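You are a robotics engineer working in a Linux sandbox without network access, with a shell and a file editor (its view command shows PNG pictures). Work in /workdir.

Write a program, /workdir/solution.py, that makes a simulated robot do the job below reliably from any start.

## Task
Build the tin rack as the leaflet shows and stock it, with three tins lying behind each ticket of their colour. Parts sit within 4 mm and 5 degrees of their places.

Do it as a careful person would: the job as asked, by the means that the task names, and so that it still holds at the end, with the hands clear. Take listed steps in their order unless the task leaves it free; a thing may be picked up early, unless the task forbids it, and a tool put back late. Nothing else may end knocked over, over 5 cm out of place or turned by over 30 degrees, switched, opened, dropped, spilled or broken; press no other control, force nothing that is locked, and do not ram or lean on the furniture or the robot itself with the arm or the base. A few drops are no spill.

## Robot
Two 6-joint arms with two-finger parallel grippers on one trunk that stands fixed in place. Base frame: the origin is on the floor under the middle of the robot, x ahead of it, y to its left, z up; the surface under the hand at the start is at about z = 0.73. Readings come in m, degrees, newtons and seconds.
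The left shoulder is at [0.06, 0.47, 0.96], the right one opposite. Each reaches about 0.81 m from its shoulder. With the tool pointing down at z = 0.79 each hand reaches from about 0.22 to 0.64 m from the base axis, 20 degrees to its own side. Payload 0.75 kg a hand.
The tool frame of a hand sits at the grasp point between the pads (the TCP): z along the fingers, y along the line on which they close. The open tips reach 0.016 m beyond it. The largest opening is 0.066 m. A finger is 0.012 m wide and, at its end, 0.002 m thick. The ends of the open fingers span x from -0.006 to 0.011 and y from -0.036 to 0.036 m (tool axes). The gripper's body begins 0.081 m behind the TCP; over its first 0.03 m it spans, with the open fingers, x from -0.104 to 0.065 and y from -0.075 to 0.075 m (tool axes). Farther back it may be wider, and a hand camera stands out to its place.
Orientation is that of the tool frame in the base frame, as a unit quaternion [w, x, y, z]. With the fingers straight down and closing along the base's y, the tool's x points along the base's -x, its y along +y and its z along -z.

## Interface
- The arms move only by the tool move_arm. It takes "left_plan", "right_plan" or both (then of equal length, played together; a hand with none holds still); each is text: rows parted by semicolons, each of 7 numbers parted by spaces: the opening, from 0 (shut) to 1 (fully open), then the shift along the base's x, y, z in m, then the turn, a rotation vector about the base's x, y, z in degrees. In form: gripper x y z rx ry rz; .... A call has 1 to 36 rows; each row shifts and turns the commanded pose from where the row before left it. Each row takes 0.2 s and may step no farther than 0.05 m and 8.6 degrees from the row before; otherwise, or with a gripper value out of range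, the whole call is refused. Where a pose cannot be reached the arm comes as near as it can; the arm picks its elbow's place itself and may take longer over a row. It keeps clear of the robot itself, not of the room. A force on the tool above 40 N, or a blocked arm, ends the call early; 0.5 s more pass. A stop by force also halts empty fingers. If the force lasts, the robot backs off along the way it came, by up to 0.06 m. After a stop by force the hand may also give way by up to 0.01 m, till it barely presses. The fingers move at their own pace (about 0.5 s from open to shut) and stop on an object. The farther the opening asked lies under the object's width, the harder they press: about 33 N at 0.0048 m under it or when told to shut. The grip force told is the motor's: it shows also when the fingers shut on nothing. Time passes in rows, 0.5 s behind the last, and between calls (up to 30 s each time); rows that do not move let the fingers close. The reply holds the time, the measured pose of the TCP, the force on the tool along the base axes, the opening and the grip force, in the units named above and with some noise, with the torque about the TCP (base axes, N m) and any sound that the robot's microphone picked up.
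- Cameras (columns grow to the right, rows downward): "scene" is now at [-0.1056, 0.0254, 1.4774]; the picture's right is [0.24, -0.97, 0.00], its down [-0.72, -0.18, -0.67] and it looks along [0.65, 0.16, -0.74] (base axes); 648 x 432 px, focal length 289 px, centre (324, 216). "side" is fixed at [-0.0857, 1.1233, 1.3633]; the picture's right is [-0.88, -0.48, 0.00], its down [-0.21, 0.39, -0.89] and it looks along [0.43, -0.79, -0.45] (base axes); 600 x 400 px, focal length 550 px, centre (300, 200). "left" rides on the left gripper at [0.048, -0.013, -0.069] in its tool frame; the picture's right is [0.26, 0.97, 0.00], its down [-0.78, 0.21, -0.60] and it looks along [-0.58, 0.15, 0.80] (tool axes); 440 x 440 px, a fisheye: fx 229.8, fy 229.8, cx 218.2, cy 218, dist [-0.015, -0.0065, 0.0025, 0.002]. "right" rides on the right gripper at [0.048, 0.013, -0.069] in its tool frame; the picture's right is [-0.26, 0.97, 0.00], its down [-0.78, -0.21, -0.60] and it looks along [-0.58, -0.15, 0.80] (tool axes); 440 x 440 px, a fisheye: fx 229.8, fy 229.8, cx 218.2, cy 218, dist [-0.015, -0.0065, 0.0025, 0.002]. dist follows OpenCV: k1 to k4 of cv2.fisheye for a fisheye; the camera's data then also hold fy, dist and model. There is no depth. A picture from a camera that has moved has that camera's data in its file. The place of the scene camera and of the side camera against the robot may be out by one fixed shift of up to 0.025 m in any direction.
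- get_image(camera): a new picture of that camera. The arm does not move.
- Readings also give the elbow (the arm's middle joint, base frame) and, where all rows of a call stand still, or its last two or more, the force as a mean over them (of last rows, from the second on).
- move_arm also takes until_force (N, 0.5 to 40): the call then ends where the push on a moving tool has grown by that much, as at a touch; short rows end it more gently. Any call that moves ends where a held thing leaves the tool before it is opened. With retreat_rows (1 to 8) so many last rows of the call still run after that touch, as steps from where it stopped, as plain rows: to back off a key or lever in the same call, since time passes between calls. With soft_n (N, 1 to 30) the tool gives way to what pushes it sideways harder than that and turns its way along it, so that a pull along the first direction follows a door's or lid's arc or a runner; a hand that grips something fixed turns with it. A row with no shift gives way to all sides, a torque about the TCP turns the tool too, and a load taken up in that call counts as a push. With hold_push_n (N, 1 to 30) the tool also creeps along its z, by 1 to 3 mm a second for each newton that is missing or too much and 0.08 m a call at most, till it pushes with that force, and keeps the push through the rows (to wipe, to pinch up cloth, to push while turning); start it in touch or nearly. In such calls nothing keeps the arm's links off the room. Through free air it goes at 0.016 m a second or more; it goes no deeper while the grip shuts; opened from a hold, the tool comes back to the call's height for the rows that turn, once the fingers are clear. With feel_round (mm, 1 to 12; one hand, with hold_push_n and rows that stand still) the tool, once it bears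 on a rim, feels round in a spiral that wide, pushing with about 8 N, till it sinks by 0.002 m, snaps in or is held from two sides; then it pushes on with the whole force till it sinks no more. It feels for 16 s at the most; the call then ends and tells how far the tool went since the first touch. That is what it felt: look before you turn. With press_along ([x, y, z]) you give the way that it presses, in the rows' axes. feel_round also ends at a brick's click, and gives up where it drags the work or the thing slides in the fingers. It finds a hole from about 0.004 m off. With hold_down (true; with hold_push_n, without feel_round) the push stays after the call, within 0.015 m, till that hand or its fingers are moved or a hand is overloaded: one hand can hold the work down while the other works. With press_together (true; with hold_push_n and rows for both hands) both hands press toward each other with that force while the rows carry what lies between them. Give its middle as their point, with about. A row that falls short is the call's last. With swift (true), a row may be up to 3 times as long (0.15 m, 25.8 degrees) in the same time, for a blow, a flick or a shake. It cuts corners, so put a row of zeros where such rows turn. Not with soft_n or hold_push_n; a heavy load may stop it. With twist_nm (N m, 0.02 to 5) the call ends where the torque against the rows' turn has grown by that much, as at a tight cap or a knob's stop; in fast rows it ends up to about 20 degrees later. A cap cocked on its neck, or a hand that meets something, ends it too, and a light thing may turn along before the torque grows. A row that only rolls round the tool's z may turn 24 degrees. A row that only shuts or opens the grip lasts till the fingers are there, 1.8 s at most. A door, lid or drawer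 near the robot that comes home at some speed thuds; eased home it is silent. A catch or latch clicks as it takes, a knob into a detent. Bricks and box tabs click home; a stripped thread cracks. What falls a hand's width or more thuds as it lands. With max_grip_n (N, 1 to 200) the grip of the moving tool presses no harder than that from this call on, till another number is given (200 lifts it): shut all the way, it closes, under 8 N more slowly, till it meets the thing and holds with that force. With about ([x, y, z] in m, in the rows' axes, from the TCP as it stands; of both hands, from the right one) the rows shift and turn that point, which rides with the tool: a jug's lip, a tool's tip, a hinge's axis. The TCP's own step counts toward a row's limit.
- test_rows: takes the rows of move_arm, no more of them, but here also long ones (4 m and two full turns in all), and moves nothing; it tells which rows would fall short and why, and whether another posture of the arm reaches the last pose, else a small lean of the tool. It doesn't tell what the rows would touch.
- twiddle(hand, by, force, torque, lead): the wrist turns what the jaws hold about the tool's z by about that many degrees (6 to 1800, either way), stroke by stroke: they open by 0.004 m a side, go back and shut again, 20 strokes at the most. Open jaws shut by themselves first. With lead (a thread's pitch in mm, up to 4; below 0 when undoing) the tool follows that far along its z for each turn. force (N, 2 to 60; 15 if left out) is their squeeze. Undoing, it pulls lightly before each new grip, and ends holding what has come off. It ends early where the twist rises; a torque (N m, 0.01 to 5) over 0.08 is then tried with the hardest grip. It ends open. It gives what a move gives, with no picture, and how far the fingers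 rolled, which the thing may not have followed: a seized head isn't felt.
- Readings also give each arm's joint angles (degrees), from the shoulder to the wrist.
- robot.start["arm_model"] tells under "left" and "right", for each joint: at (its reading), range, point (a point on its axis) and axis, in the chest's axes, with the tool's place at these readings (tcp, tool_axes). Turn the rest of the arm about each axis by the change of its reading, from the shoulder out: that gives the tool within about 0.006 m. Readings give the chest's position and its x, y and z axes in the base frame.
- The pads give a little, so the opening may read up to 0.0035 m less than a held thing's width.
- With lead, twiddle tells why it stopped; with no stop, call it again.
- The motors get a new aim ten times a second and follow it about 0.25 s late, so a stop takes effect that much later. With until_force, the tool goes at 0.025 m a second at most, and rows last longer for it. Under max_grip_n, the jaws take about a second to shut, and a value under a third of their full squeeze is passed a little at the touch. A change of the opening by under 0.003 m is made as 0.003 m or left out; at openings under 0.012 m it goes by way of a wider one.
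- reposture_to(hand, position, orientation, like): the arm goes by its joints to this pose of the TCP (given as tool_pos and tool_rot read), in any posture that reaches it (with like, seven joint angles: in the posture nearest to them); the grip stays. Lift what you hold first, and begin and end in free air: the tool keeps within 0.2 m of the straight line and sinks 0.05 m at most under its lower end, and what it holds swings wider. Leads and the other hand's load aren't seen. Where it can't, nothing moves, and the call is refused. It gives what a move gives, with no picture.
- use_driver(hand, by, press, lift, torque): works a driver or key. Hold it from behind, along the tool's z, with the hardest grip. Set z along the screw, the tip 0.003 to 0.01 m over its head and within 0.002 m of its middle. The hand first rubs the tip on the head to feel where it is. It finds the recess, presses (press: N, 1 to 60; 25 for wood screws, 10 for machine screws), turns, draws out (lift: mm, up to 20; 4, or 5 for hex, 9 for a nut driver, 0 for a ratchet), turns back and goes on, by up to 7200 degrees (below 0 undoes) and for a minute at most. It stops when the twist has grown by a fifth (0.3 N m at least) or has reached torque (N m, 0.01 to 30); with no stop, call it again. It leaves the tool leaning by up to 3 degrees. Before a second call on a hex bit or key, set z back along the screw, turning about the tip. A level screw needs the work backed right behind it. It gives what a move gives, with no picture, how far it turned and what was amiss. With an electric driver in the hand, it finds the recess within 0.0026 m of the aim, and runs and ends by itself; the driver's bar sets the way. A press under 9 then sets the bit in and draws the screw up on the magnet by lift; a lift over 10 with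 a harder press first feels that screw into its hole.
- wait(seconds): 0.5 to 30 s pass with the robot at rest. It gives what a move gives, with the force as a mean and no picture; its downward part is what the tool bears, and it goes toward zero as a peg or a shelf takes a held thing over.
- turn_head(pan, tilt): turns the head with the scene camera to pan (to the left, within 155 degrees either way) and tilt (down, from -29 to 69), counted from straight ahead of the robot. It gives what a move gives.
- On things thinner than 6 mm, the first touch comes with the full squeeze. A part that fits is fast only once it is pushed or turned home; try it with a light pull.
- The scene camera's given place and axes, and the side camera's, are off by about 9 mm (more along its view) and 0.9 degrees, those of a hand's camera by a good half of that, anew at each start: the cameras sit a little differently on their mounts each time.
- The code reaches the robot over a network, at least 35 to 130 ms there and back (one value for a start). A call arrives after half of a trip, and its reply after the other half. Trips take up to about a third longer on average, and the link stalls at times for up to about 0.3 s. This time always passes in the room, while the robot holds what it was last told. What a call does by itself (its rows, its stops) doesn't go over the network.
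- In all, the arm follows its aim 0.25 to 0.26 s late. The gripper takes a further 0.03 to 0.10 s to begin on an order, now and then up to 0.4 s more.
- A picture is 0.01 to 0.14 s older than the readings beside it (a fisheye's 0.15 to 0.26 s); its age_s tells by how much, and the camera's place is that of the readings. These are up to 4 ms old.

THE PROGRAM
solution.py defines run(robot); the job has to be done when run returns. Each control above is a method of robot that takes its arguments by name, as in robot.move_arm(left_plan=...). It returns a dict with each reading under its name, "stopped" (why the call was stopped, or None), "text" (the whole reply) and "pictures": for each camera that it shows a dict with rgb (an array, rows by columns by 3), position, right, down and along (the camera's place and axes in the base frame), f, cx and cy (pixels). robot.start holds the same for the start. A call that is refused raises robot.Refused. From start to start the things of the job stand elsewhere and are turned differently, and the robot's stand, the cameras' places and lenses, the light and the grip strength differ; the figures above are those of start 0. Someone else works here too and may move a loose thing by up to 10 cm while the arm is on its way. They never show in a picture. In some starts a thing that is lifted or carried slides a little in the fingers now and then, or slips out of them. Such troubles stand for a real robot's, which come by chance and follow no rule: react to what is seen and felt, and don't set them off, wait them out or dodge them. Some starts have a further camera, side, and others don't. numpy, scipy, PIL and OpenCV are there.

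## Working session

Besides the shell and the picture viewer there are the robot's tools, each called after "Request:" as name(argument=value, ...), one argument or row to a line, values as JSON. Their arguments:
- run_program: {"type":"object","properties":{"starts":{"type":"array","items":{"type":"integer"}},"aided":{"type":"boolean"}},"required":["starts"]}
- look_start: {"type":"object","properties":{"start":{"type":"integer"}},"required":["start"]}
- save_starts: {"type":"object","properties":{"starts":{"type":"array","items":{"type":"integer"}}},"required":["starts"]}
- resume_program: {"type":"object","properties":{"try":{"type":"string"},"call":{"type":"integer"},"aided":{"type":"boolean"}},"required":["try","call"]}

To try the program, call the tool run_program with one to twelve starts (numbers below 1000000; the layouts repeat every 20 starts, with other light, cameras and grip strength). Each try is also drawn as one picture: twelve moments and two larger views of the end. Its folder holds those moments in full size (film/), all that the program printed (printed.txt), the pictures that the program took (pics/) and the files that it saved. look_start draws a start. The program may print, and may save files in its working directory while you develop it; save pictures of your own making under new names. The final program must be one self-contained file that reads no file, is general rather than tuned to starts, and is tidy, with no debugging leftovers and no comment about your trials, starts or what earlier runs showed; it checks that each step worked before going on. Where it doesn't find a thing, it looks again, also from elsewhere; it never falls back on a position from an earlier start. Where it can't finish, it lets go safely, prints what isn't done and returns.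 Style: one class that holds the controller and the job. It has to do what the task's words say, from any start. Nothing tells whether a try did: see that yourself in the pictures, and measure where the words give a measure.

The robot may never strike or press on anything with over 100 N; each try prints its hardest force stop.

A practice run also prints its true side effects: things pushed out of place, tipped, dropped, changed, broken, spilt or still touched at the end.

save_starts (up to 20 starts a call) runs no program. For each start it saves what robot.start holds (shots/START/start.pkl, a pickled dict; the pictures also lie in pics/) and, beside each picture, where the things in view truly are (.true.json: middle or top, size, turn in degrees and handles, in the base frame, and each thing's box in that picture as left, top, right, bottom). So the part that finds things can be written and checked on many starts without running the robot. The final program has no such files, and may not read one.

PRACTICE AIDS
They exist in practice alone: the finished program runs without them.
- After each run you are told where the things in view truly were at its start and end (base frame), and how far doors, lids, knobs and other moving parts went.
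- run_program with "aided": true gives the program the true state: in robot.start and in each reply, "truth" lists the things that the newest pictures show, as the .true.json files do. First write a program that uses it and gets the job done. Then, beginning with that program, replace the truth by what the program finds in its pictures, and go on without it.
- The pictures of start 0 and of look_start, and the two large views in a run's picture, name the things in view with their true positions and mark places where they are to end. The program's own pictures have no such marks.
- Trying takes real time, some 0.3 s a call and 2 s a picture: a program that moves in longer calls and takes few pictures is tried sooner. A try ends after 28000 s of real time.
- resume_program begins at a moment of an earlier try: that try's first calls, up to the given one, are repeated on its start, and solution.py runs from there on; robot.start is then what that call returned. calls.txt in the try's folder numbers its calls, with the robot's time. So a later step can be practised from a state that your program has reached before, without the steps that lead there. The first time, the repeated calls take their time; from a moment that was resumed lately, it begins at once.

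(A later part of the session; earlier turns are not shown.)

```bash
cd /workdir; cat src/80_job.py
```

```text
    # ------------------------------------------------------------ handling

    def feels(self, hand):
        """Whether the gap between the shut fingers is that of what they were to take."""
        arm = self.arms[hand]
        return max(arm.width - 4.5 * MM, 0.25 * MM) < arm.gap < arm.width + 2.5 * MM

    def sees(self, camera, name):
        """Looks at a thing; false if it should show and does not. One that lies free has to show plainly."""
        view = self.look(camera, name)
        count, share = view.matches[name]
        return count < 12 or (share >= 0.25 if self.holder(name) else share * self.coloured(view, name) >= 0.55)

    def take(self, hand, name, number, roll, waiting, symmetry):
        """Goes to a thing by way of a waiting pose, looks, and shuts the fingers on it by one of its grasps."""
        thing, arm, grasps = self.things[name], self.arms[hand], self.grasps[self.things[name].kind]
        grasp, pads, arm.width = grasps.poses[number], grasps.pads[number], grasps.widths[number]
        hold = symmetry @ rolled(grasp, roll)
        if not self.travel(hand, waiting(self.pose(name) @ hold), opened(arm.width)):
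            return False
        expected = apply(self.frames[name].local, thing.shape.middle)
        seen = self.sees(hand, name)
        strayed = np.linalg.norm(apply(self.frames[name].local, thing.shape.middle) - expected)
        if not seen or (strayed > 8 * MM and not (thing.searches or self.holder(name))):
            thing.doubtful = not self.holder(name)
            return False
        tool = self.pose(name) @ hold
        if self.glide(hand, blend(waiting(tool), tool, 0.3), tool, pace=0.5):
            if edgewise(grasp) and not self.holder(name):
                self.press(hand, raised(tool, -3 * MM))
            self.grip(hand, 0)
            if edgewise(grasp):
                arm.width = np.clip(arm.gap, arm.width - 2 * MM, arm.width + 5 * MM)
            if self.feels(hand):
                self.hang(name, hand, symmetry)
                askew = abs(roll) * (1.0 if thing.kind == "ramp" else 0.2)
                self.assume(name, inv(grasp), spread(0.3, (0.6 + askew, 0, 0.6 + 0.1 * abs(roll))), (1, 3, 5), pads)
                self.loosen(name, spread((0.6, 0, 0.6), (0, 0.6, 0)), pads)
                arm.held = name
                return True
        self.grip(hand, opened(arm.width))
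        self.glide(hand, waiting(tool))
        thing.doubtful = not self.holder(name)
        return False

    def slide(self, name, move, handle):
        """Slides a thing by a move in its own axes, holding its own wall or that of a part in its clips."""
        frame, (wall, width) = self.frames[name], self.things[handle].shape.wall
        opening = (width + 20) * MM
        for _ in range(3):
            if not all(self.find_again(other) for other in (name, handle) if self.things[other].doubtful):
                return False
            grasps = np.array([inv(self.pose(name)) @ self.pose(handle) @ wall @ hand_pose((0, 0, 0), yaw, pitch)
                               for yaw in (0, 180) for pitch in range(-45, 46, 15)]) @ shift(z=-0.016)
            start, costs = frame.local, grasps[:, 2, 2]
            for local in (start @ move, start):
                frame.local = local
                costs = costs + [self.rate(hand, name, [(self.pose(name), 0, 0.0)], grasps, 0.05, opening)[0]
                                 for hand in HANDS]
            side, number = np.unravel_index(costs.argmin(), costs.shape)
            hand, grasp = HANDS[side], grasps[number]
            if not (np.isfinite(costs.min()) and self.travel(hand, approach(self.pose(name) @ grasp), opening)):
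                return False
            gripped = self.sees(hand, handle) and self.glide(hand, self.pose(name) @ grasp, pace=0.4)
            if gripped:
                self.grip(hand, 0)
                gripped = abs(self.arms[hand].gap / MM - width) < 5
            if gripped:
                self.glide(hand, self.pose(name) @ move @ grasp, pace=0.15, touching=True)
                self.assume(name, inv(self.pose(frame.parent)) @ self.pose(hand) @ inv(grasp), spread(3, 2.5),
                            (0, 1, 5), shift(*grasp[:3, 3]))
            self.grip(hand, opening)
            self.glide(hand, approach(self.pose(name) @ grasp))
            if gripped:
                self.look_over(name)
                return True
            self.things[handle].doubtful = True
        return False

    def make_room(self, name):
        """Slides a ramp that is hemmed in, or another one beside it, by its lip; tells whether it did."""
        ramps = [other for other, thing in self.things.items() if thing.kind == "ramp" and other not in self.seated
                 and not thing.doubtful and self.pose(other)[2, 2] > 0.95]
        if name in ramps and self.pick_cost(name) > 3:
            for ramp in sorted(ramps, key=lambda other: other != name):
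                move = self.best_move(ramp, cuboid((0, -15, 15), (-45, -25, 25, 45), [0]), lambda: self.pick_cost(name))
                if move is not None and self.slide(ramp, move, ramp):
                    return True
        return False

    def pick(self, name, seat):
        """Lifts a thing by the hand and the grasp that get it to its seat most easily; after misses, by others."""
        thing, support = self.things[name], self.frames[name].parent
        loads = solids(self.thing_pieces((name, "base", *KIT)))
        if clearance(apply(raised(self.pose(name), 15 * MM), thing.shape.skin), loads) < -2.5 * MM:
            raise RuntimeError(f"something lies on the {thing.kind}")
        onward = self.costs_to_go(name, seat, 2)
        rated = {hand: self.pick_costs(hand, name) for hand in HANDS}
        costs = np.array([rated[hand][0] + onward[hand] for hand in HANDS])
        costs += self.random.random(costs.shape) * max(thing.searches - 1, 0)
        if not np.isfinite(costs.min()):
            raise RuntimeError(f"no hand can bring the {thing.kind} to its place")
        side, number = np.unravel_index(costs.argmin(), costs.shape)
        hand, (T, roll, _) = HANDS[side], self.pick_ways(name)[rated[HANDS[side]][1][number]]
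        if self.take(hand, name, number, roll, approach, inv(self.pose(name)) @ T):
            thing.origin, tool = self.pose(name), self.pose(hand)
            self.glide(hand, raised(tool, thing.shape.lift * MM), touching=True)
            if support:
                self.loosen(support, NUDGE)
            if self.pose(hand)[2, 3] - tool[2, 3] > (thing.shape.lift - 12) * MM:
                self.inspect(name, [hand])
            else:
                self.glide(hand, tool, pace=0.3, touching=True)
                self.let_go(hand, name, support)
                thing.doubtful = True

    def lose(self, hand, name):
        """Takes note that a thing has left the fingers, and lifts the hand off it."""
        self.hang(name, None)
        self.arms[hand].held, self.things[name].doubtful = None, True
        self.glide(hand, raised(self.pose(hand), 0.04))

    def hand_over(self, giver, name, costs):
        """Passes the held thing to the other hand, which takes it by the cheapest grasp that can be met."""
        taker, shape, grasps = OTHER[giver], self.things[name].shape, self.grasps[self.things[name].kind]
        for k in np.argsort(costs)[:min(12, np.isfinite(costs).sum())]:
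            for meeting in self.meetings(giver, shape.turnover @ grasps.poses[k], grasps.widths[k]):
                if not (self.travel(giver, meeting @ inv(self.frames[name].local)) and self.inspect(name, [giver])):
                    return
                if self.take(taker, name, k, 0, lambda T: T @ shift(z=-BACK_OFF), shape.turnover):
                    self.arms[giver].held = None
                    self.grip(giver, opened(self.arms[giver].width))
                    self.glide(giver, self.pose(giver) @ shift(z=-BACK_OFF))
                    self.loosen(name, spread((1, 0, 1), (0, 1, 0)), self.pads_on(taker, name))
                    self.look(giver, name)
                return
        raise RuntimeError(f"the hands cannot pass the {self.things[name].kind} between them")

    def watch(self, hand, name, stations):
        """Puts the free hand where its camera best sees the base and the other hand's load at the first station."""
        other, shape = OTHER[hand], self.things[name].shape
        working = [self.solve(other, tool) for tool in stations]
        pieces = sum((self.arm_pieces(other, joints, FULL_GAP) for joints in working), [])
        pieces += [(name, shape, tool @ self.frames[name].local) for tool in stations]
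        obstacles = solids(pieces + self.thing_pieces() + [("room", ROOM, np.eye(4))])
        target = apply(stations[0] @ self.frames[name].local, shape.middle)
        points, views = self.moving_skin(hand, FULL_GAP), []
        for wish in cuboid(range(-180, 180, 20), (12, 25, 40), (0.15, 0.2, 0.26, 0.33)):
            tool = self.viewpoint(hand, target, *wish, 18)
            joints = self.solve(hand, tool)
            if self.strain(hand, joints) < 0.6 and self.room_at(hand, joints, points, obstacles) >= NEAR:
                with self.posed({hand: joints - self.arms[hand].error, other: working[0] - self.arms[other].error}):
                    owners = self.sample(self.views[hand], [name, "base"], 9).groups // 1000
                views.append((np.sum(owners == 0) * np.sqrt(min(np.sum(owners == 1), 120)), tool))
        views.sort(key=lambda view: -view[0])
        return any(self.travel(hand, tool, FULL_GAP, False) for score, tool in views[:4] if score > 0)

    def offset(self, name, seat):
        """How far a thing is from a seat, as a shift and a turn in the base's axes."""
        return difference(seat, inv(self.pose("base")) @ self.pose(name))

    def above(self, name, way, height, x=0.0, y=0.0):
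        """The tool's pose when the held thing is so many mm above and beside a pose on the base."""
        return self.pose("base") @ shift(x * MM, y * MM, height * MM) @ way @ inv(self.frames[name].local)

    def inspect(self, name, cameras):
        """Looks how a held thing lies in the fingers now."""
        hand = self.holder(name)
        self.loosen(name, SLIDE + WOBBLE, self.pads_on(hand, name))
        if not self.feels(hand):
            return False
        seen = [self.sees(camera, name) for camera in cameras]
        if not any(seen):
            self.find_in_hand(self.views[cameras[0]], name)
        return all(seen)

    def lower(self, hand, name, way, ledges, cameras):
        """Presses the held thing down past the ledges, circling where it catches; tells whether it is down."""
        caught = 0
        while caught < 4:
            height = self.offset(name, way)[2] / MM
            level = min(height, max([0] + [ledge for ledge in ledges if ledge < height + 2.5]))
            if level == 0 and self.things[name].kind == "tin":
                self.glide(hand, self.above(name, way, 0), pace=0.3, touching=True)
            else:
                circle = [self.above(name, way, level, (0.5 + caught) * np.cos(angle), (0.5 + caught) * np.sin(angle))
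                          for angle in np.arange(9) * np.pi / 3 if caught]
                self.press(hand, self.above(name, way, level), *circle)
            self.loosen("base", spread((0.7, 0.7, 0), (0, 0, 0.2)))
            reached = self.offset(name, way)[2] / MM
            if not self.feels(hand):
                return False
            if reached < 2.5 + 3.5 * (self.things[name].kind == "tin"):
                return True
            caught = caught + 1 if reached > level - 3 else 0
            if caught and not self.inspect(name, cameras):
                return False
        return False

    def place(self, hand, name, seat, way):
        """Lowers the held thing to a pose on the base, under both hands' cameras, and lets go."""
        shape, other = self.things[name].shape, OTHER[hand]
        drop = ramp_top(seat[0, 3] / MM) - ramp_top(way[0, 3] / MM) + (way[2, 3] - seat[2, 3]) / MM
        ledges = [ledge - drop for ledge in shape.ledges]
        if not (self.travel(hand, self.above(name, way, ledges[0] + 30)) and self.inspect(name, [hand])):
            return
        stations = [self.above(name, way, height) for height in (ledges[0] + 8, 0, ledges[0] + 30)]
        cameras = [other, hand] if self.watch(other, name, stations + [approach(stations[1])]) else [hand]
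        if not (self.glide(hand, *(self.above(name, way, ledges[0] + height) for height in (22, 10)), pace=0.4)
                and self.inspect(name, cameras)):
            return
        if not self.lower(hand, name, way, ledges, cameras):
            if self.feels(hand):
                self.glide(hand, raised(self.pose(hand), (ledges[0] + 20) * MM - self.offset(name, way)[2]),
                           touching=True)
            return
        self.let_go(hand, name, "base")
        if self.things[name].kind == "tin":
            self.assume(name, seat, spread((1.5, 3, 1), (0, 1, 1.5)))
        else:
            self.loosen(name, spread(0.9, 0.6))
        matches = [self.look(camera, name).matches[name] for camera in cameras]
        self.things[name].doubtful = not any(count >= 12 and share >= 0.55 for count, share in matches)

    def let_go(self, hand, name, support):
        tool = self.pose(hand)
        self.hang(name, support)
        self.arms[hand].held = None
        self.glide(hand, tool, touching=True)
        self.grip(hand, self.arms[hand].width + RELEASE)
        self.glide(hand, approach(tool))

    def carry_on(self, hand, name, seat):
        """Seats the held thing, or passes it to the other hand if that is the better one for it."""
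        grasps = self.grasps[self.things[name].kind]
        own, choice = self.place_costs(hand, name, seat, inv(self.frames[name].local)[None])
        index = np.argmin([np.linalg.norm(difference(G, inv(self.frames[name].local)) / spread(10, 10))
                           for G in grasps.poses])
        costs = np.where(grasps.apart[index], self.costs_to_go(name, seat, 1)[OTHER[hand]] + grasps.costs, np.inf)
        if own[0] + grasps.costs[index] > HANDOVER + costs.min() + 0.5:
            self.hand_over(hand, name, costs)
        elif np.isfinite(own[0]):
            self.place(hand, name, seat, inv(self.pose("base")) @ self.place_ways(name, seat)[choice[0]][0])
        else:
            raise RuntimeError(f"the {self.things[name].kind} is held so that it cannot be seated")

    def sits(self, name, seat):
        """Whether a thing is in its seat; a part that is all the way down has no play to the sides."""
        limits = spread(8, (8, 180, 8)) if self.things[name].kind == "tin" else spread((6, 6, 3.5), 4)
        return (abs(self.offset(name, seat)) < limits).all()

    def bring(self, name, seat):
        """Takes a thing through whatever steps it still needs until it is seen in its seat."""
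        thing = self.things[name]
        for _ in range(16):
            hand = self.holder(name)
            lost = [other for other in ("base", self.frames[name].parent, name)
                    if other in self.things and self.things[other].doubtful]
            if hand and not self.feels(hand):
                self.lose(hand, name)
            elif lost:
                guesses = [thing.origin, self.pose("base") @ seat] if lost[0] == name else []
                if not self.find_again(lost[0], *guesses):
                    raise RuntimeError(f"the {self.things[lost[0]].kind} is not to be found")
            elif hand:
                self.carry_on(hand, name, seat)
            elif self.sits(name, seat):
                self.hang(name, "base")
                if thing.kind != "tin":
                    self.assume(name, seat, spread(0.5, 0.5))
                self.seated[name] = seat
                return
            elif not self.make_room(name):
                self.pick(name, seat)
        raise RuntimeError(f"the {thing.kind} would not go into its place")

    def put_down(self, hand):
        """Sets what a hand holds on a free part of the table, upright if it can; else on whatever is below it."""
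        name = self.arms[hand].held
        shape = self.things[name].shape
        rests = [raised(T, -apply(T, shape.skin)[:, 2].min())
                 for T in (shift(*-shape.middle), shift(*-self.middle(name)) @ self.pose(name))]
        things = solids(self.thing_pieces([name]))
        places = shift(*self.random.uniform((0.32, -0.62, TABLE), (0.72, 0.62, TABLE), (400, 3)).T)
        places = places @ turn(2, self.random.uniform(-np.pi, np.pi, len(places)))
        ways = [(T @ rest, 0, cost) for rest, cost in zip(rests, (0.0, 5.0)) for T in places
                if clearance(apply(T @ rest, shape.skin), things) > 15 * MM]
        grasp = inv(self.frames[name].local)
        if ways:
            costs, choice = self.rate(hand, name, ways, grasp[None], 0.05, self.arms[hand].width + RELEASE)
            if np.isfinite(costs[0]):
                self.travel(hand, raised(ways[choice[0]][0] @ grasp, 0.05))
        tools = raised(self.pose(hand), -np.arange(0, 0.8, 0.002))
        room = clearance(apply(tools, self.moving_skin(hand, self.arms[hand].gap)), self.obstacles(hand))
        self.glide(hand, tools[np.argmax(room < MM)], pace=0.3, touching=True)
        self.let_go(hand, name, None)

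    def empty_hands(self):
        for hand, arm in self.arms.items():
            if arm.held:
                self.put_down(hand)

    def attempt(self, name, seat):
        """Brings a thing to its seat, or else leaves it lying, to be looked at afresh."""
        try:
            self.bring(name, seat)
        except RuntimeError as trouble:
            print(f"Setback: {trouble}")
            self.empty_hands()
            self.things[name].setbacks += 1
            self.things[name].doubtful = True

    # ------------------------------------------------------------ the job

    def draw_nearer(self):
        """Slides the base a little if its back, where the header goes, is hard to reach."""
        header = next(name for name, thing in self.things.items() if thing.kind == "header")
        move = self.best_move("base", product((0, -20, -38), (0, -8, 8), (0, -4, 4, -8, 8)),
                              lambda: self.whole_cost(header, seats("header")[0]))
        if move is not None:
            self.slide("base", move, "base")

    def fetch_from_back(self, tray):
        """Draws a tray nearer if its hindmost divider is hard to reach, seats that, and pushes the tray back."""
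        upright = [name for name in self.family(tray) if self.things[name].kind in ("divider", "header")]
        upright.sort(key=lambda name: self.middle(name)[0])
        if len(upright) > 1 and self.pick_cost(upright[-1]) > 2.4 and self.slide(tray, at(-72, 0, 0), upright[0]):
            empty = self.empty(seats("divider"))
            self.attempt(upright[-1], min(empty, key=lambda seat: self.whole_cost(upright[-1], seat)))
            self.slide(tray, at(45, 0, 0), upright[0])

    def empty(self, places):
        return [seat for seat in places if not any(np.allclose(seat, T) for T in self.seated.values())]

    def fill(self, kind, places, colour=None):
        """Brings things of a kind and colour to those of the places that are still empty, troublesome ones last."""
        while self.empty(places):
            for name, thing in self.things.items():
                if thing.doubtful and thing.searches < 3:
                    self.find_again(name)
            setbacks = {name: thing.setbacks for name, thing in self.things.items() if thing.kind == kind
                        and name not in self.seated and colour in (None, self.colour(name)) and thing.setbacks < 3}
            if not setbacks:
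                raise RuntimeError(f"no {kind} is left for an empty place")
            names, empty = [name for name in setbacks if setbacks[name] == min(setbacks.values())], self.empty(places)
            placed = [(name, seat) for name in setbacks for seat in empty if self.sits(name, seat)]
            name, number = self.match_up(names, empty)
            self.attempt(*(placed[0] if placed else (name, empty[number])))

    def look_over(self, name):
        """Looks at the base or a tray with each hand from two sides; tells the best match of each thing on it."""
        best = {}
        for hand, azimuth in product(HANDS, (-45, 0)):
            if self.view_from(hand, name, azimuth, 50, 0.26):
                for other, (count, share) in self.views[hand].matches.items():
                    if count >= 12:
                        best[other] = max(best.get(other, 0), share)
        return best

    def check_rack(self):
        """Looks whether all that was seated still is; what is not, counts as not done again."""
        for name in self.seated:
            self.loosen(name, spread(0.7, 0.5))
        shares = self.look_over("base")
        amiss = [name for name, seat in self.seated.items() if shares.get(name, 1) < 0.4 or not self.sits(name, seat)]
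        for name in amiss:
            self.things[name].doubtful = True
            del self.seated[name]
        return not amiss

    def steps(self):
        """The leaflet's steps, as the kind of thing, its places and its colour."""
        steps = [(kind, seats(kind), None) for kind in ("ramp", "divider", "header")]
        steps += [("ticket", [seat], colour) for colour, seat in zip(LANES, seats("ticket"))][::-1]
        return steps + [("tin", [tin_seat(colour, row)], colour) for row in range(3) for colour in LANES]

    def work(self):
        self.survey()
        self.draw_nearer()
        for _ in range(3):
            for kind, places, colour in self.steps():
                if kind == "divider":
                    for tray in KIT:
                        self.fetch_from_back(tray)
                self.fill(kind, places, colour)
            if self.check_rack():
                return

    def leave(self):
        """Puts down what the hands hold, takes them clear, and prints what is not done."""
        self.empty_hands()
        for hand in HANDS:
            self.park(hand)
        for kind, places, colour in self.steps():
            if self.empty(places):
                print(f"Not done: {len(self.empty(places))} x {colour + ' ' if colour else ''}{kind}")
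```

```bash
cd /workdir; cat src/60_motion.py; cat src/70_plan.py
```

```text
    # ------------------------------------------------------------ moving

    def solve(self, hand, tool):
        """The true joint angles that put the tool at a pose."""
        return inverse(self.arms[hand].shoulder, tool @ inv(self.frames[hand].local))[0]

    def strain(self, hand, joints):
        """A cost for coming near the joints' limits; infinite beyond them."""
        angles = joints - self.arms[hand].error
        room = np.minimum(angles - JOINT_LOW, JOINT_HIGH - angles) / DEG
        room[..., 2] = np.minimum(room[..., 2], joints[..., 2] / DEG - 20)
        cost = (np.maximum(1 - room / (10, 5, 20, 30, 20, 25), 0) ** 2).sum(-1)
        cost += 2 * np.maximum(1 - room[..., 2] / 8, 0) ** 2
        return np.where(room.min(-1) > 0, cost, np.inf)

    def lag_causes(self, hand, angles, direction):
        """For each joint, the size of each of the causes that make it trail its command."""
        arm, load = self.arms[hand], np.zeros(6)
        if arm.held:
            shape = self.things[arm.held].shape
            middle = apply(self.frames[arm.held].local, shape.middle)
            load = shape.weight * rise(arm.shoulder, angles, middle)
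        lever = rise(arm.shoulder, angles, (0, 0, -0.11))
        return np.c_[np.ones(6), lever, load, direction, direction * abs(lever)]

    def command(self, hand, angles, direction):
        """The pose to ask for so that joints which turn in these directions get to the angles."""
        arm = self.arms[hand]
        return forward(arm.shoulder, angles + np.sum(arm.lag * self.lag_causes(hand, angles, direction), 1))

    def learn_lag(self, hand, causes, miss, trusted):
        """A step of recursive least squares for the trusted joints."""
        arm = self.arms[hand]
        gain = np.einsum("jab,jb->ja", arm.lag_doubt, causes) * trusted[:, None]
        total = np.sum(gain * causes, 1, keepdims=True) + STICK_SLIP ** 2
        arm.lag = arm.lag + gain / total * np.clip(miss, -DEG, DEG)[:, None]
        arm.lag_doubt = arm.lag_doubt - gain[:, None] * (gain / total)[:, :, None] + np.diag(LAG_DOUBT ** 2) / 300

    def set_aim(self, hand, *tools):
        """Goes by the robot's own means to the first pose that it accepts, so that the commanded pose is known."""
        arm = self.arms[hand]
        for tool in tools:
            quaternion = np.roll(Rotation.from_matrix(tool[:3, :3]).as_quat(), 1)
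            posture = np.insert(inverse(arm.shoulder, tool)[0] * arm.signs / DEG, 2, 0)
            try:
                self.take_reply(self.robot.reposture_to(hand=hand, position=tool[:3, 3].tolist(),
                                                        orientation=quaternion.tolist(), like=posture.tolist()))
            except self.robot.Refused:
                continue
            arm.aim = tool
            return
        arm.aim = self.read_pose(hand)

    def regain_aim(self, hand):
        """After a move that ended early, commands the arm to where it is, or else a little higher."""
        arm = self.arms[hand]
        postures = [arm.angles - (0, up * DEG, 0, 0, 0, 0) for up in (0, 3, 10)]
        self.set_aim(hand, *(self.command(hand, angles, np.zeros(6)) for angles in postures))

    def send(self, hand, aims):
        """Sends commanded poses as rows, rounded as the robot rounds them; tells whether all of them ran."""
        arm, rows, ends, units = self.arms[hand], [], [], spread(1000, 1)
        for aim in aims:
            step = difference(arm.aim, aim) / units
            for left in range(int(max(np.linalg.norm(step[:3]) / 0.049, np.linalg.norm(step[3:]) / 8.5)) + 1, 0, -1):
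                step = difference(arm.aim, aim) / units / left
                step = np.r_[step[:3].round(4), step[3:].round(2)]
                rows.append(" ".join(f"{value:.4f}" for value in (arm.opening / FULL_GAP, *step)))
                arm.aim = moved(arm.aim, step * units)
                ends.append(arm.aim)
        for first in range(0, len(rows), 36):
            self.take_reply(self.robot.move_arm(**{hand + "_plan": ";".join(rows[first:first + 36])}))
            if self.reply["stopped"] or not alike(ends[first:first + 36][-1], self.read_pose(hand), 45, 9):
                self.regain_aim(hand)
                return False
        return True

    def drive(self, hand, path, pace=1.0, touching=False):
        """Follows a path of true joint angles, leading each joint by what it will trail."""
        arm = self.arms[hand]
        path = np.vstack([self.joints(hand), *path]) - arm.error
        tools = forward(arm.shoulder, path)
        steps = np.array([difference(a, b) for a, b in zip(tools, tools[1:])])
        effort = np.max([np.linalg.norm(steps[:, :3], axis=1) / 0.036, np.linalg.norm(steps[:, 3:], axis=1) / (7 * DEG),
                         abs(np.diff(path, axis=0)).max(1) / (7 * DEG)], axis=0) / pace
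        effort = np.r_[0, np.cumsum(effort + 1e-6)]
        speeds = np.r_[0.5, np.ones(int(effort[-1])), 0.55, 0.25]
        marks = np.cumsum(speeds) / speeds.sum() * effort[-1]
        goals = np.stack([np.interp(marks, effort, path[:, j]) for j in range(6)], 1)
        aims, reached, run = [], path[0], np.zeros(6)
        for goal in goals:
            moving = abs(goal - reached) > 0.1 * DEG
            run = np.where(moving, goal - reached + run * (run * (goal - reached) > 0), run)
            reached = np.where(moving, goal, reached)
            aims.append(self.command(hand, goal, np.sign(run)))
        if not self.send(hand, aims + aims[-1:]):
            return False
        miss = goals[-1] - arm.angles
        if abs(miss).max() > 3 * DEG and not alike(tools[-1], forward(arm.shoulder, arm.angles), 6, 2):
            self.regain_aim(hand)
            return False
        if not touching:
            self.learn_lag(hand, self.lag_causes(hand, goals[-1], np.sign(run)), miss, abs(run) > 0.5 * DEG)
        return True

    def line(self, hand, start, *poses):
        """The joint angles along straight lines from a start through the poses."""
        path = []
        for before, after in zip((start, *poses), poses):
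            count = int(np.linalg.norm(difference(before, after) / spread(6, 3))) + 1
            path += [self.solve(hand, blend(before, after, k / count)) for k in range(1, count + 1)]
        return path

    def glide(self, hand, *poses, pace=0.6, touching=False):
        return self.drive(hand, self.line(hand, self.pose(hand), *poses), pace, touching)

    def press(self, hand, tool, *onward):
        """Goes to a pose and on through others, pushing straight down: each joint is asked beyond by what it gives."""
        arm = self.arms[hand]
        path = self.line(hand, self.pose(hand), tool)
        lever = rise(arm.shoulder, path[-1], PAD)
        push = -PUSH * LAG[:, 2] * lever / (LAG[:, 2] @ lever ** 2)
        path += [joints + push for joints in path[-1:] + self.line(hand, tool, *onward)]
        return self.drive(hand, path, 0.06 if onward else 0.2, touching=True)

    def grip(self, hand, gap):
        self.arms[hand].opening = min(gap, FULL_GAP)
        self.send(hand, [self.arms[hand].aim])

    def obstacles(self, hand, without=(), other_arm=True):
        pieces = self.thing_pieces((self.arms[hand].held, *without)) + [("room", ROOM, np.eye(4))]
        return solids(pieces + (self.arm_pieces(OTHER[hand]) if other_arm else []))

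    def moving_skin(self, hand, gap):
        """The points of a hand and of what it holds, in the tool's frame."""
        pieces, held = self.hand_pieces(hand, np.eye(4), gap), self.arms[hand].held
        if held:
            pieces.append((held, self.things[held].shape, self.frames[held].local))
        return skin(pieces)

    def room_at(self, hand, joints, points, obstacles):
        frames = links(self.arms[hand].shoulder, joints)
        return min(clearance(apply(frames[5], points), obstacles),
                   clearance(apply(frames[2], FOREARM_LINK.skin), obstacles))

    def find_path(self, hand, goal):
        """Joint angles from here to the goal that keep clear of everything, or None."""
        arm, start = self.arms[hand], self.joints(hand)
        points, obstacles = self.moving_skin(hand, max(arm.gap, arm.opening)), self.obstacles(hand)
        low, high = (f([start, goal, limit + arm.error], 0) for f, limit in ((np.min, JOINT_LOW), (np.max, JOINT_HIGH)))
        known = {}

        def room(q):
            if q.tobytes() not in known:
                reachable = np.allclose(q, np.clip(q, low, high), atol=0.1 * DEG)
                known[q.tobytes()] = self.room_at(hand, q, points, obstacles) if reachable else -np.inf
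            return known[q.tobytes()]

        def between(a, b):
            count = int(abs((b - a) * (2, 2, 1.5, 1, 1, 1)).max() / (5 * DEG)) + 1
            return [a + (b - a) * k / count for k in range(1, count)] + [b]

        def ways_out(end):
            """Poses above or behind an end, reached without coming nearer to anything."""
            tool = forward(arm.shoulder, end)
            poses = [raised(tool, up) @ shift(z=-back)
                     for up, back in ((0.04, 0), (0.065, 0), (0.09, 0), (0, 0.05), (0.05, 0.08))]
            ways = [inverse(arm.shoulder, T)[0] for T in poses] + [
                end + np.array([0, -a, b, 0, a - b, 0]) * DEG for a, b in ((8, 0), (16, 4), (28, 14), (45, 35))]
            least = min(22 * MM, room(end) - 2.5 * MM)
            return [end] + [q for q in ways if all(room(via) > least for via in between(end, q))]

        def free(route):
            """Between its ways out, a route gains room as it leaves either of them."""
            vias = [q for a, b in zip(route[1:-2], route[2:-1]) for q in between(a, b)]
            return all(room(vias[k]) > min(22 * MM, *(room(end) - 1.5 * MM + 0.06 * np.linalg.norm(vias[k] - end)
                                                      for end in (route[1], route[-2])))
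                       for k in self.random.permutation(len(vias)))

        def effort(route):
            """Short routes come first, and low ones for a load."""
            length = np.linalg.norm(np.diff(route, axis=0) * (2, 2, 2, 1, 1, 0.6), axis=1).sum()
            vias = np.linspace(route[1:-2], route[2:-1], 4)
            return length + 15 * forward(arm.shoulder, vias)[..., 2, 3].max() if arm.held else length

        routes = [(start, a, b, goal) for a, b in product(ways_out(start), ways_out(goal))]
        for k in self.random.integers(len(routes), size=150):
            middle = (start + goal) / 2 + ((0, -15, 5, 0, 0, 0) + self.random.standard_normal(6) * 18) * DEG
            routes.append((start, routes[k][1], middle, routes[k][2], goal))
        route = next(filter(free, sorted(routes, key=effort)), None)
        return route and [q for a, b in zip(route, route[1:]) for q in between(a, b)]

    def travel(self, hand, tool, opening=None, make_way=True):
        """Goes to a pose round all obstacles; the other hand makes way if it is free to."""
        arm, other = self.arms[hand], OTHER[hand]
        if opening is not None:
            arm.opening = opening
        goal = self.solve(hand, tool)
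        may_park = make_way and not self.arms[other].held
        if may_park and self.room_at(hand, goal, self.moving_skin(hand, arm.opening),
                                     solids(self.arm_pieces(other))) < NEAR:
            self.park(other)
        path = self.find_path(hand, goal)
        if path is None and may_park and self.park(other):
            path = self.find_path(hand, goal)
        return path is not None and self.drive(hand, path, 0.85 if arm.held else 1.0)

    def rest_pose(self, hand):
        side = np.sign(self.arms[hand].shoulder[1])
        return hand_pose((0.36, 0.52 * side, 1.02), 10 * side)

    def park(self, hand):
        tool = self.rest_pose(hand)
        return alike(tool, self.pose(hand), 30, 10) or self.travel(hand, tool, make_way=False)

    def viewpoint(self, hand, target, azimuth, elevation, distance, aim):
        """The tool pose whose camera sees a point from that way, `aim` degrees off the fingers' line."""
        R = hand_pose((0, 0, 0), azimuth, 90 - elevation - aim)
        sight = R[:3, :3] @ (-np.sin(aim * DEG), 0, np.cos(aim * DEG))
        return shift(*(target - distance * sight - R[:3, :3] @ self.arms[hand].mount[:3, 3])) @ R

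    def visit(self, hand, target, wishes, make_way=True):
        """Takes the camera to the first of the wished (azimuth, elevation, distance, aim) that it can reach."""
        points, obstacles = self.moving_skin(hand, FULL_GAP), self.obstacles(hand, other_arm=not make_way)
        for wish in wishes:
            tool = self.viewpoint(hand, target, *wish)
            joints = self.solve(hand, tool)
            if (self.strain(hand, joints) < 0.6 and self.room_at(hand, joints, points, obstacles) >= NEAR
                    and self.travel(hand, tool, FULL_GAP, make_way)):
                return True
        return False

    def view_from(self, hand, name, azimuth, elevation, distance):
        """Looks at a thing from about this way, if the hand gets there; the right hand mirrors the azimuth."""
        side = np.sign(self.arms[hand].shoulder[1])
        wishes = [(side * (azimuth + swing), elevation + tilt, distance + back, 22)
                  for back in (0, 0.04, 0.08) for tilt in (0, -10, 10) for swing in (0, -15, 15, -30, 30)]
        return self.visit(hand, self.pose(name)[:3, 3], wishes) and self.look(hand)

    def survey(self):
        """Finds everything, then lets each hand look at the base and its tray from several sides."""
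        for hand in HANDS:
            self.set_aim(hand, self.rest_pose(hand))
        self.find_kit()
        for hand in HANDS:
            tray = max(KIT, key=lambda name: self.arms[hand].shoulder[1] * self.pose(name)[1, 3])
            for wish in (("base", -45, 55, 0.3), ("base", -100, 45, 0.24), ("base", 0, 45, 0.24),
                         (tray, -5, 50, 0.27), (tray, 70, 65, 0.27)):
                self.view_from(hand, *wish)

    # ------------------------------------------------------------ planning

    def rate(self, hand, name, ways, grasps, height, opening):
        """The cost of each grasp of a thing, by the best of the (pose, roll, cost) ways; and that way's number."""
        poses, rolls, costs = map(np.array, zip(*ways))
        tools = poses[:, None] @ rolled(grasps[None], rolls[:, None])
        stations = (tools, approach(tools), raised(tools, height))
        costs = costs[:, None] + np.max([self.strain(hand, self.solve(hand, T)) for T in stations], 0)
        obstacles = self.obstacles(hand, (name,), other_arm=False)
        halves, slack = np.broadcast_to(opening / 2, len(grasps)), 2.5 * MM * (len(grasps) == 1)
        fingers = np.hstack([apply(shift(y=side * halves), finger.skin) for side, finger in FINGERS.items()])
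        body = np.tile(skin(self.hand_pieces(hand, np.eye(4), 0)[2:]), (len(grasps), 1, 1))
        parts = ((fingers, 1.5 * MM - slack, 5 * MM), (body, 6 * MM - slack, 18 * MM))
        best, choice = np.full(len(grasps), np.inf), np.zeros(len(grasps), int)
        columns = np.arange(len(grasps))
        for rows in np.argsort(costs, 0):
            total = costs[rows, columns]
            for points, least, ample in parts:
                tried = total < best
                if tried.any():
                    room = clearance(apply(tools[rows, columns][tried], points[tried]), obstacles)
                    total[tried] += np.where(room > least, np.maximum((ample - room) / (ample - least), 0) ** 2, np.inf)
            choice, best = np.where(total < best, rows, choice), np.minimum(total, best)
        return best, choice

    def pick_ways(self, name):
        """The hand may lean sideways a little on a part; a tin counts as turned any way about its axis."""
        if self.things[name].kind != "tin":
            return [(self.pose(name), roll, cost) for roll, cost in self.things[name].shape.rolls.items()]
        T = self.pose(name)
        poses = T @ turn(0, np.arctan2(-T[2, 1], T[2, 2]) + np.arange(36) * 10 * DEG)
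        return [(P, 0, 2.7 * (poses[0, 2, 2] - P[2, 2])) for P in poses if P[2, 2] > poses[0, 2, 2] - 0.4]

    def pick_costs(self, hand, name):
        shape, grasps = self.things[name].shape, self.grasps[self.things[name].kind]
        costs, choice = self.rate(hand, name, self.pick_ways(name), grasps.poses, shape.lift * MM,
                                  opened(grasps.widths))
        return costs + grasps.costs, choice

    def pick_cost(self, name):
        return min(self.pick_costs(hand, name)[0].min() for hand in HANDS)

    def place_ways(self, name, seat):
        """A part has one pose in the rack; a tin is let go a little behind its place, turned any way."""
        T = self.pose("base") @ seat
        if self.things[name].kind != "tin":
            return [(T, 0, 0.0)]
        return [(T @ at(0, back, ramp_top(back) - ramp_top(0) + height) @ turn(0, roll * DEG), 0,
                 (roll / 50) ** 2 + height / 12 + abs(back - 20) / 30)
                for back, height, roll in product((-4, 4, 12, 20, 28), (2, 8, 16, 24), range(-10, 41, 10))]

    def place_costs(self, hand, name, seat, grasps):
        shape = self.things[name].shape
        costs, choice = self.rate(hand, name, self.place_ways(name, seat), grasps, (shape.ledges[0] + 30) * MM,
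                                  shape.width * MM + RELEASE)
        return np.where(edgewise(grasps), np.inf, costs), choice

    def costs_to_go(self, name, seat, handovers):
        """For each hand and grasp, the cost of getting the thing into its seat with so many handovers at most."""
        grasps = self.grasps[self.things[name].kind]
        costs = {hand: self.place_costs(hand, name, seat, grasps.poses)[0] + grasps.costs for hand in HANDS}
        for _ in range(handovers):
            costs = {hand: np.minimum(costs[hand], HANDOVER + np.where(grasps.apart, costs[OTHER[hand]] + grasps.costs,
                                                                       np.inf).min(1)) for hand in HANDS}
        return costs

    def whole_cost(self, name, seat):
        onward = self.costs_to_go(name, seat, 2)
        return min((self.pick_costs(hand, name)[0] + onward[hand]).min() for hand in HANDS)

    def best_move(self, name, moves, cost):
        """The (x, y, yaw) move that keeps a thing clear of the others and, with its effort, makes a cost least."""
        frame, start, shape = self.frames[name], self.frames[name].local, self.things[name].shape
        others = solids(self.thing_pieces(self.family(name)) + [("rim", TRAY_RIM, self.pose(tray)) for tray in KIT])
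        rated = [(cost(), None)]
        for x, y, yaw in moves:
            frame.local = start @ at(x, y, 0, yaw)
            if clearance(apply(raised(self.pose(name), 14 * MM), shape.skin), others) > 12 * MM:
                rated.append((cost() + 1 + np.linalg.norm((x / 60, y / 40, yaw / 12)), at(x, y, 0, yaw)))
        frame.local = start
        return min(rated, key=lambda move: move[0])[1]

    def match_up(self, names, seats):
        """Pairs like things with seats most cheaply; tells the easiest one to pick, and its seat's number."""
        picks = [{hand: self.pick_costs(hand, name)[0] for hand in HANDS} for name in names]
        onward = [self.costs_to_go(names[0], seat, 2) for seat in seats]
        costs = np.array([[min(1e3, *((pick[hand] + rest[hand]).min() for hand in HANDS)) for rest in onward]
                          for pick in picks])
        i, j = min(zip(*linear_sum_assignment(costs)), key=lambda pair: min(map(np.min, picks[pair[0]].values())))
        return names[i], j

    def meetings(self, giver, grasp, width):
        """Poses of the held thing at which the other hand can take it by a grasp, the easiest first."""
        taker, name = OTHER[giver], self.arms[giver].held
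        own = inv(self.frames[name].local)
        poses = shift(*self.random.uniform((0.32, -0.12, 0.88), (0.48, 0.12, 1.02), (20000, 3)).T)
        poses[:, :3, :3] = Rotation.from_quat(self.random.standard_normal((len(poses), 4))).as_matrix()
        costs = 3 * poses[:, 2, 3]
        for hand, G in ((giver, own), (taker, grasp)):
            joints = self.solve(hand, poses @ G)
            costs += self.strain(hand, joints) + self.strain(hand, self.solve(hand, poses @ G @ shift(z=-BACK_OFF)))
            costs += 0.4 * (poses @ G)[:, 2, 2] + 0.04 * ((joints - self.joints(hand)) ** 2).sum(1)
        openings = {giver: opened(self.arms[giver].width), taker: opened(width)}
        room = self.obstacles(giver, other_arm=False)
        for k in np.argsort(costs)[:min(25, np.isfinite(costs).sum())]:
            giving, taking = ([self.arm_pieces(hand, self.solve(hand, poses[k] @ G @ shift(z=-back)), openings[hand])
                               for back in (0, BACK_OFF)] for hand, G in ((giver, own), (taker, grasp)))
            points = skin([piece for pieces in giving + taking for piece in pieces[:5]]
                          + [(name, self.things[name].shape, poses[k])])
            if (clearance(points, room) >= NEAR and clearance(skin(sum(giving, [])), solids(sum(taking, []))) > 3 * MM
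                    and clearance(skin(giving[0][4:]), solids(taking[0][4:])) >= NEAR):
                yield poses[k]
```

```bash
cd /workdir; cat src/x_dev.py src/x_full.py src/x_stress.py; cat lg.sh; ls runs | tail -30
```

```text
# ---- development only
import pickle, time, copy, os
np.set_printoptions(linewidth=200, suppress=True, precision=1)
STATE = ('covariance', 'frames', 'arms', 'things', 'seated', 'head', 'random')
fmt = lambda d: '%s%s' % (d[:3] * 1e3, d[3:] / DEG)


class Counted:
    def __init__(s, robot, n=0):
        s.r = robot; s.start = robot.start; s.Refused = robot.Refused; s.n = n
    def __getattr__(s, k):
        f = getattr(s.r, k)
        def g(**kw):
            s.n += 1
            return f(**kw)
        return g


class Dev(RackBuilder):
    def __init__(s, robot):
        super().__init__(Counted(robot)); s.moves = []; s.notes = []; s.pics = 0; s.t0 = time.process_time(); s.out = open('dev.txt', 'w', buffering=1)
    def say(s, *a):
        print('[%d %.0f]' % (s.robot.n, s.reply['t']), *a, file=s.out)
    def state(s):
        d = {k: getattr(s, k) for k in STATE}
        d['things'] = {n: SimpleNamespace(**{**vars(t), 'shape': None}) for n, t in s.things.items()}
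        d['views'] = {n: SimpleNamespace(camera=v.camera, focal=v.focal, centre=v.centre, dist=v.dist) for n, v in s.views.items()}
        d['reply'] = {k: v for k, v in s.reply.items() if k != 'pictures'}
        return d
    def restore(s, d):
        for k, v in copy.deepcopy(d).items(): setattr(s, k, v)
        for t in s.things.values(): t.shape = SHAPES[t.kind]; t.setbacks = getattr(t, 'setbacks', 0)
        for a in s.arms.values():
            if not hasattr(a, 'width'): a.width = s.things[a.held].shape.width * MM if a.held else 0.0
        for n, v in getattr(s, 'views', {}).items():
            s.views[n] = make_view(dict(rgb=np.zeros((440, 440, 3) if v.dist is not None else (432, 648, 3)), cx=v.centre[0], cy=v.centre[1], dist=v.dist, f=v.focal), v.camera, {})
    def mark(s, tag):
        pickle.dump(s.state(), open('state_%d.pkl' % s.robot.n, 'wb')); s.say('MARK', tag)
    def take_picture(s, camera):
        r = s.robot.get_image(camera=camera); s.picture = r['pictures'][camera]; s.truth = r.get('truth')
        real = s.robot; s.robot = SimpleNamespace(get_image=lambda camera: r)
        v = super().take_picture(camera); s.robot = real
        return v
    def study(s, view, single=()):
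        s.pics += 1; before = copy.deepcopy(s.state()); C = s.pose(view.camera); t = time.process_time()
        old = {n: s.frames[n].local for n in (*single, 'base')}
        super().study(view, single)
        pickle.dump(dict(before=before, after=s.state(), picture=s.picture, camera=view.camera, single=single, matches=view.matches, call=s.robot.n, truth=s.truth), open('look_%d.pkl' % s.robot.n, 'wb'))
        f = lambda d: '%s%s' % (d[:3] * 1e3, d[3:] / DEG)
        s.say('look', view.camera.split()[0], '%.1fs' % (time.process_time() - t), 'cam', f(difference(C, s.pose(view.camera))),
              ' '.join('%s:%d/%.2f' % (n.replace(' ', ''), c, m) for n, (c, m) in view.matches.items() if c >= 25 and (m < 0.5 or n == 'base') or n in single),
              *[n + f(to_step(inv(old[n]) @ s.frames[n].local)) for n in old if abs(to_step(inv(old[n]) @ s.frames[n].local)).max() > 6e-4], 'off ' + fmt(s.offset(*s.way)) if s.way else '')
    def take_reply(s, r):
        super().take_reply(r)
        extra = [l for l in r['text'].split('\n') if l.split(':')[0] not in r and l.strip()]
        if r['stopped'] or extra: s.say('TEXT', r['stopped'], extra)
    def drive(s, hand, path, pace=1.0, touching=False):
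        a = s.arms[hand]; q0 = a.angles; lag = a.lag; goal = path[-1] - a.error
        ok = super().drive(hand, path, pace, touching)
        e = difference(forward(a.shoulder, goal), forward(a.shoulder, a.angles))
        s.moves.append(dict(hand=hand, q0=q0, path=np.array(path) - a.error, cmd=inverse(a.shoulder, a.aim)[0], q=a.angles, lag=lag, local=s.frames[a.held].local if a.held else None, shoulder=a.shoulder, touching=touching, held=a.held, pace=pace, force=s.reply[hand + '_contact_force'], call=s.robot.n))
        s.say(hand[0], 'touch' if touching else 'move', (s.pose(hand)[:3, 3] * 1e3).round().astype(int), 'err', e[:3] * 1e3, e[3:] / DEG, 'F', np.array(s.reply[hand + '_contact_force']), 'gap %.1f' % (a.gap * 1e3), '' if ok else 'FAILED', 'off ' + fmt(s.offset(*s.way)) if s.way and a.held else '')
        return ok
    def grip(s, hand, gap):
        super().grip(hand, gap)
        if gap == 0: s.say('shut', '%.1f' % (s.arms[hand].gap * 1e3))
    def describe(s, G):
        p = apply(G, PAD) * 1e3
        if edgewise(G): return 'u%.1f y%.1f z%.1f EDGE along %s' % (*p, G[:3, 2] * 10)
        return 'u%.1f y%.1f z%.1f p%.1f%s' % (*p, np.degrees(np.arctan2(G[0, 2], -G[2, 2])), 'f' if G[1, 1] < 0 else '')
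    def take(s, hand, name, number, roll, *a):
        s.say('TAKE', hand, name, s.describe(s.grasps[s.things[name].kind].poses[number]), 'roll', roll); ok = super().take(hand, name, number, roll, *a)
        s.say('took' if ok else 'MISSED', 'gap %.1f force %.0f' % (s.arms[hand].gap * 1e3, s.reply[hand + '_finger_force']), s.describe(inv(s.frames[name].local)) if ok else ''); return ok
    def place(s, hand, name, seat, way):
        s.say('PLACE', hand, name, s.describe(inv(s.frames[name].local))); s.way = (name, way); r = super().place(hand, name, seat, way); s.way = None; return r
    way = None
    def find_again(s, name, *g):
        s.mark('search ' + name); old = s.pose(name); ok = super().find_again(name, *g)
        s.say('FOUND' if ok else 'NOT FOUND', name, 'moved', fmt(difference(old, s.pose(name))), 'at', fmt(to_step(s.pose(name)))); s.notes.append('search %s@%d%s' % (name, s.robot.n, '' if ok else ' FAILED')); return ok
    def weigh_up(s, name, *a):
        r = super().weigh_up(name, *a); s.say('best fit', ' '.join('%.0f/%d' % (f.total, f.shown) for f in r), fmt(to_step(r[0].pose))); return r
    def slide(s, name, move, handle):
        s.mark('slide'); T = s.pose(name); s.say('SLIDE', name, fmt(to_step(T)), 'by', fmt(to_step(move)), handle); ok = super().slide(name, move, handle)
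        s.say('SLID', ok, fmt(to_step(inv(T) @ s.pose(name)))); s.notes.append('slide %s@%d' % (name, s.robot.n)); return ok
    def find_in_hand(s, view, name):
        old = s.describe(inv(s.frames[name].local)); super().find_in_hand(view, name); s.say('INHAND', name, old, '->', s.describe(inv(s.frames[name].local))); s.notes.append('inhand %s@%d' % (name, s.robot.n))
    def lose(s, hand, name):
        s.say('LOST', name); s.notes.append('slip %s@%d' % (name, s.robot.n)); super().lose(hand, name)
    def check_rack(s):
        s.mark('check'); before = dict(s.seated); ok = super().check_rack()
        s.say('CHECK', ok, [n for n in before if n not in s.seated])
        for n, T in before.items(): s.say('  final', n, fmt(s.offset(n, T)))
        return ok
    def bring(s, name, seat):
        s.mark('bring %s to y=%d' % (name, seat[1, 3] * 1e3)); t = s.reply['t']
        try: super().bring(name, seat)
        except RuntimeError as e: s.say('SETBACK', e); s.notes.append('setback %s@%d' % (name, s.robot.n)); raise
        finally: s.say('DONE' if name in s.seated else 'NOT DONE', name, fmt(s.offset(name, seat)), '%.0fs' % (s.reply['t'] - t))
    def finish(s):
        pickle.dump(s.moves, open('moves.pkl', 'wb')); s.mark('end')
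        print('cpu %.0f pics %d' % (time.process_time() - s.t0, s.pics), *s.notes)


def run(robot):
    b = Dev(robot)
    try:
        b.work()
        print('all done')
    except RuntimeError as e:
        print('gave up:', e); b.say('GAVE UP', e)
        for c in ('left', 'right', 'scene'): b.look(c)
    finally:
        b.leave(); b.finish()


class Stress(Dev):
    """opens the fingers after the lift or in mid-carry, to practise the recovery"""
    def plan_drops(s):
        s.dice = r = np.random.default_rng(int(abs(s.reply['left_tool_pos'][0] * 1e4 + s.reply['right_contact_force'][2] * 1e5 + s.reply['left_contact_force'][0] * 1e7)))
        s.drops = {key: r.choice(['lift', 'carry']) for key in (('divider', int(r.integers(4))), ('header', 0), ('ticket', int(r.integers(3))))}
        s.say('DROPS', s.drops)
    def key(s, name):
        kind = s.things[name].kind
        return (kind, sum(s.things[n].kind == kind for n in s.seated))
    def drop(s, hand, name):
        s.say('DROP', name, fmt(to_step(s.pose(name)))); s.notes.append('DROP(%s) %s@%d' % (s.drops.pop(s.key(name)), name, s.robot.n))
        s.grip(hand, s.arms[hand].width + 0.012); s.grip(hand, 0)
    def inspect(s, name, cameras):
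        if s.drops.get(s.key(name)) == 'lift':
            hand = s.holder(name)
            s.glide(hand, raised(s.pose(hand), s.dice.uniform(0, 0.02)) @ shift(*s.dice.uniform(-0.004, 0.004, 2)), touching=True)
            s.drop(hand, name)
        return super().inspect(name, cameras)
    def drive(s, hand, path, pace=1.0, touching=False):
        name = s.arms[hand].held
        if name and pace == 0.85 and len(path) > 8 and s.drops.get(s.key(name)) == 'carry':
            super().drive(hand, path[:max(2, int(len(path) * s.dice.uniform(0.1, 0.6)))], pace)
            s.drop(hand, name)
            return False
        return super().drive(hand, path, pace, touching)
    def steps(s):
        return [step for step in super().steps() if step[0] != 'tin']


def run(robot):
    b = Stress(robot); b.plan_drops()
    try:
        b.work()
        print('all done')
    except RuntimeError as e:
        print('gave up:', e); b.say('GAVE UP', e)
        for c in ('left', 'right', 'scene'): b.look(c)
    finally:
        import io, contextlib
        with contextlib.redirect_stdout(io.StringIO()): b.leave()
        b.finish()
#!/bin/bash
# lg.sh RUN from to : compact log
awk -v a=$2 -v b=$3 '{n=substr($1,2)+0} n>=a && n<=b' runs/$1/dev.txt | sed -E 's/ +/ /g; s/\[ /[/g; s/ \]/]/g; s/ [0-9.]+s cam/ cam/; s/-0\. /0 /g; s/-0\.\]/0]/g; s/\. / /g; s/\.\]/]/g; s/(tin|partstray|tinstray)[0-9]*:[0-9]+\/[0-9.]+ ([a-z])/\2/g' | cut -c1-${4:-220}
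017_start214
017_start215
017_start216
017_start217
017_start218
017_start219
018_start300
018_start301
018_start302
018_start303
018_start304
018_start305
018_start306
018_start307
018_start308
018_start309
018_start310
018_start311
019_start400
019_start401
019_start402
019_start403
019_start404
019_start405
019_start406
019_start408
019_start409
019_start410
019_start411
019_start412
```

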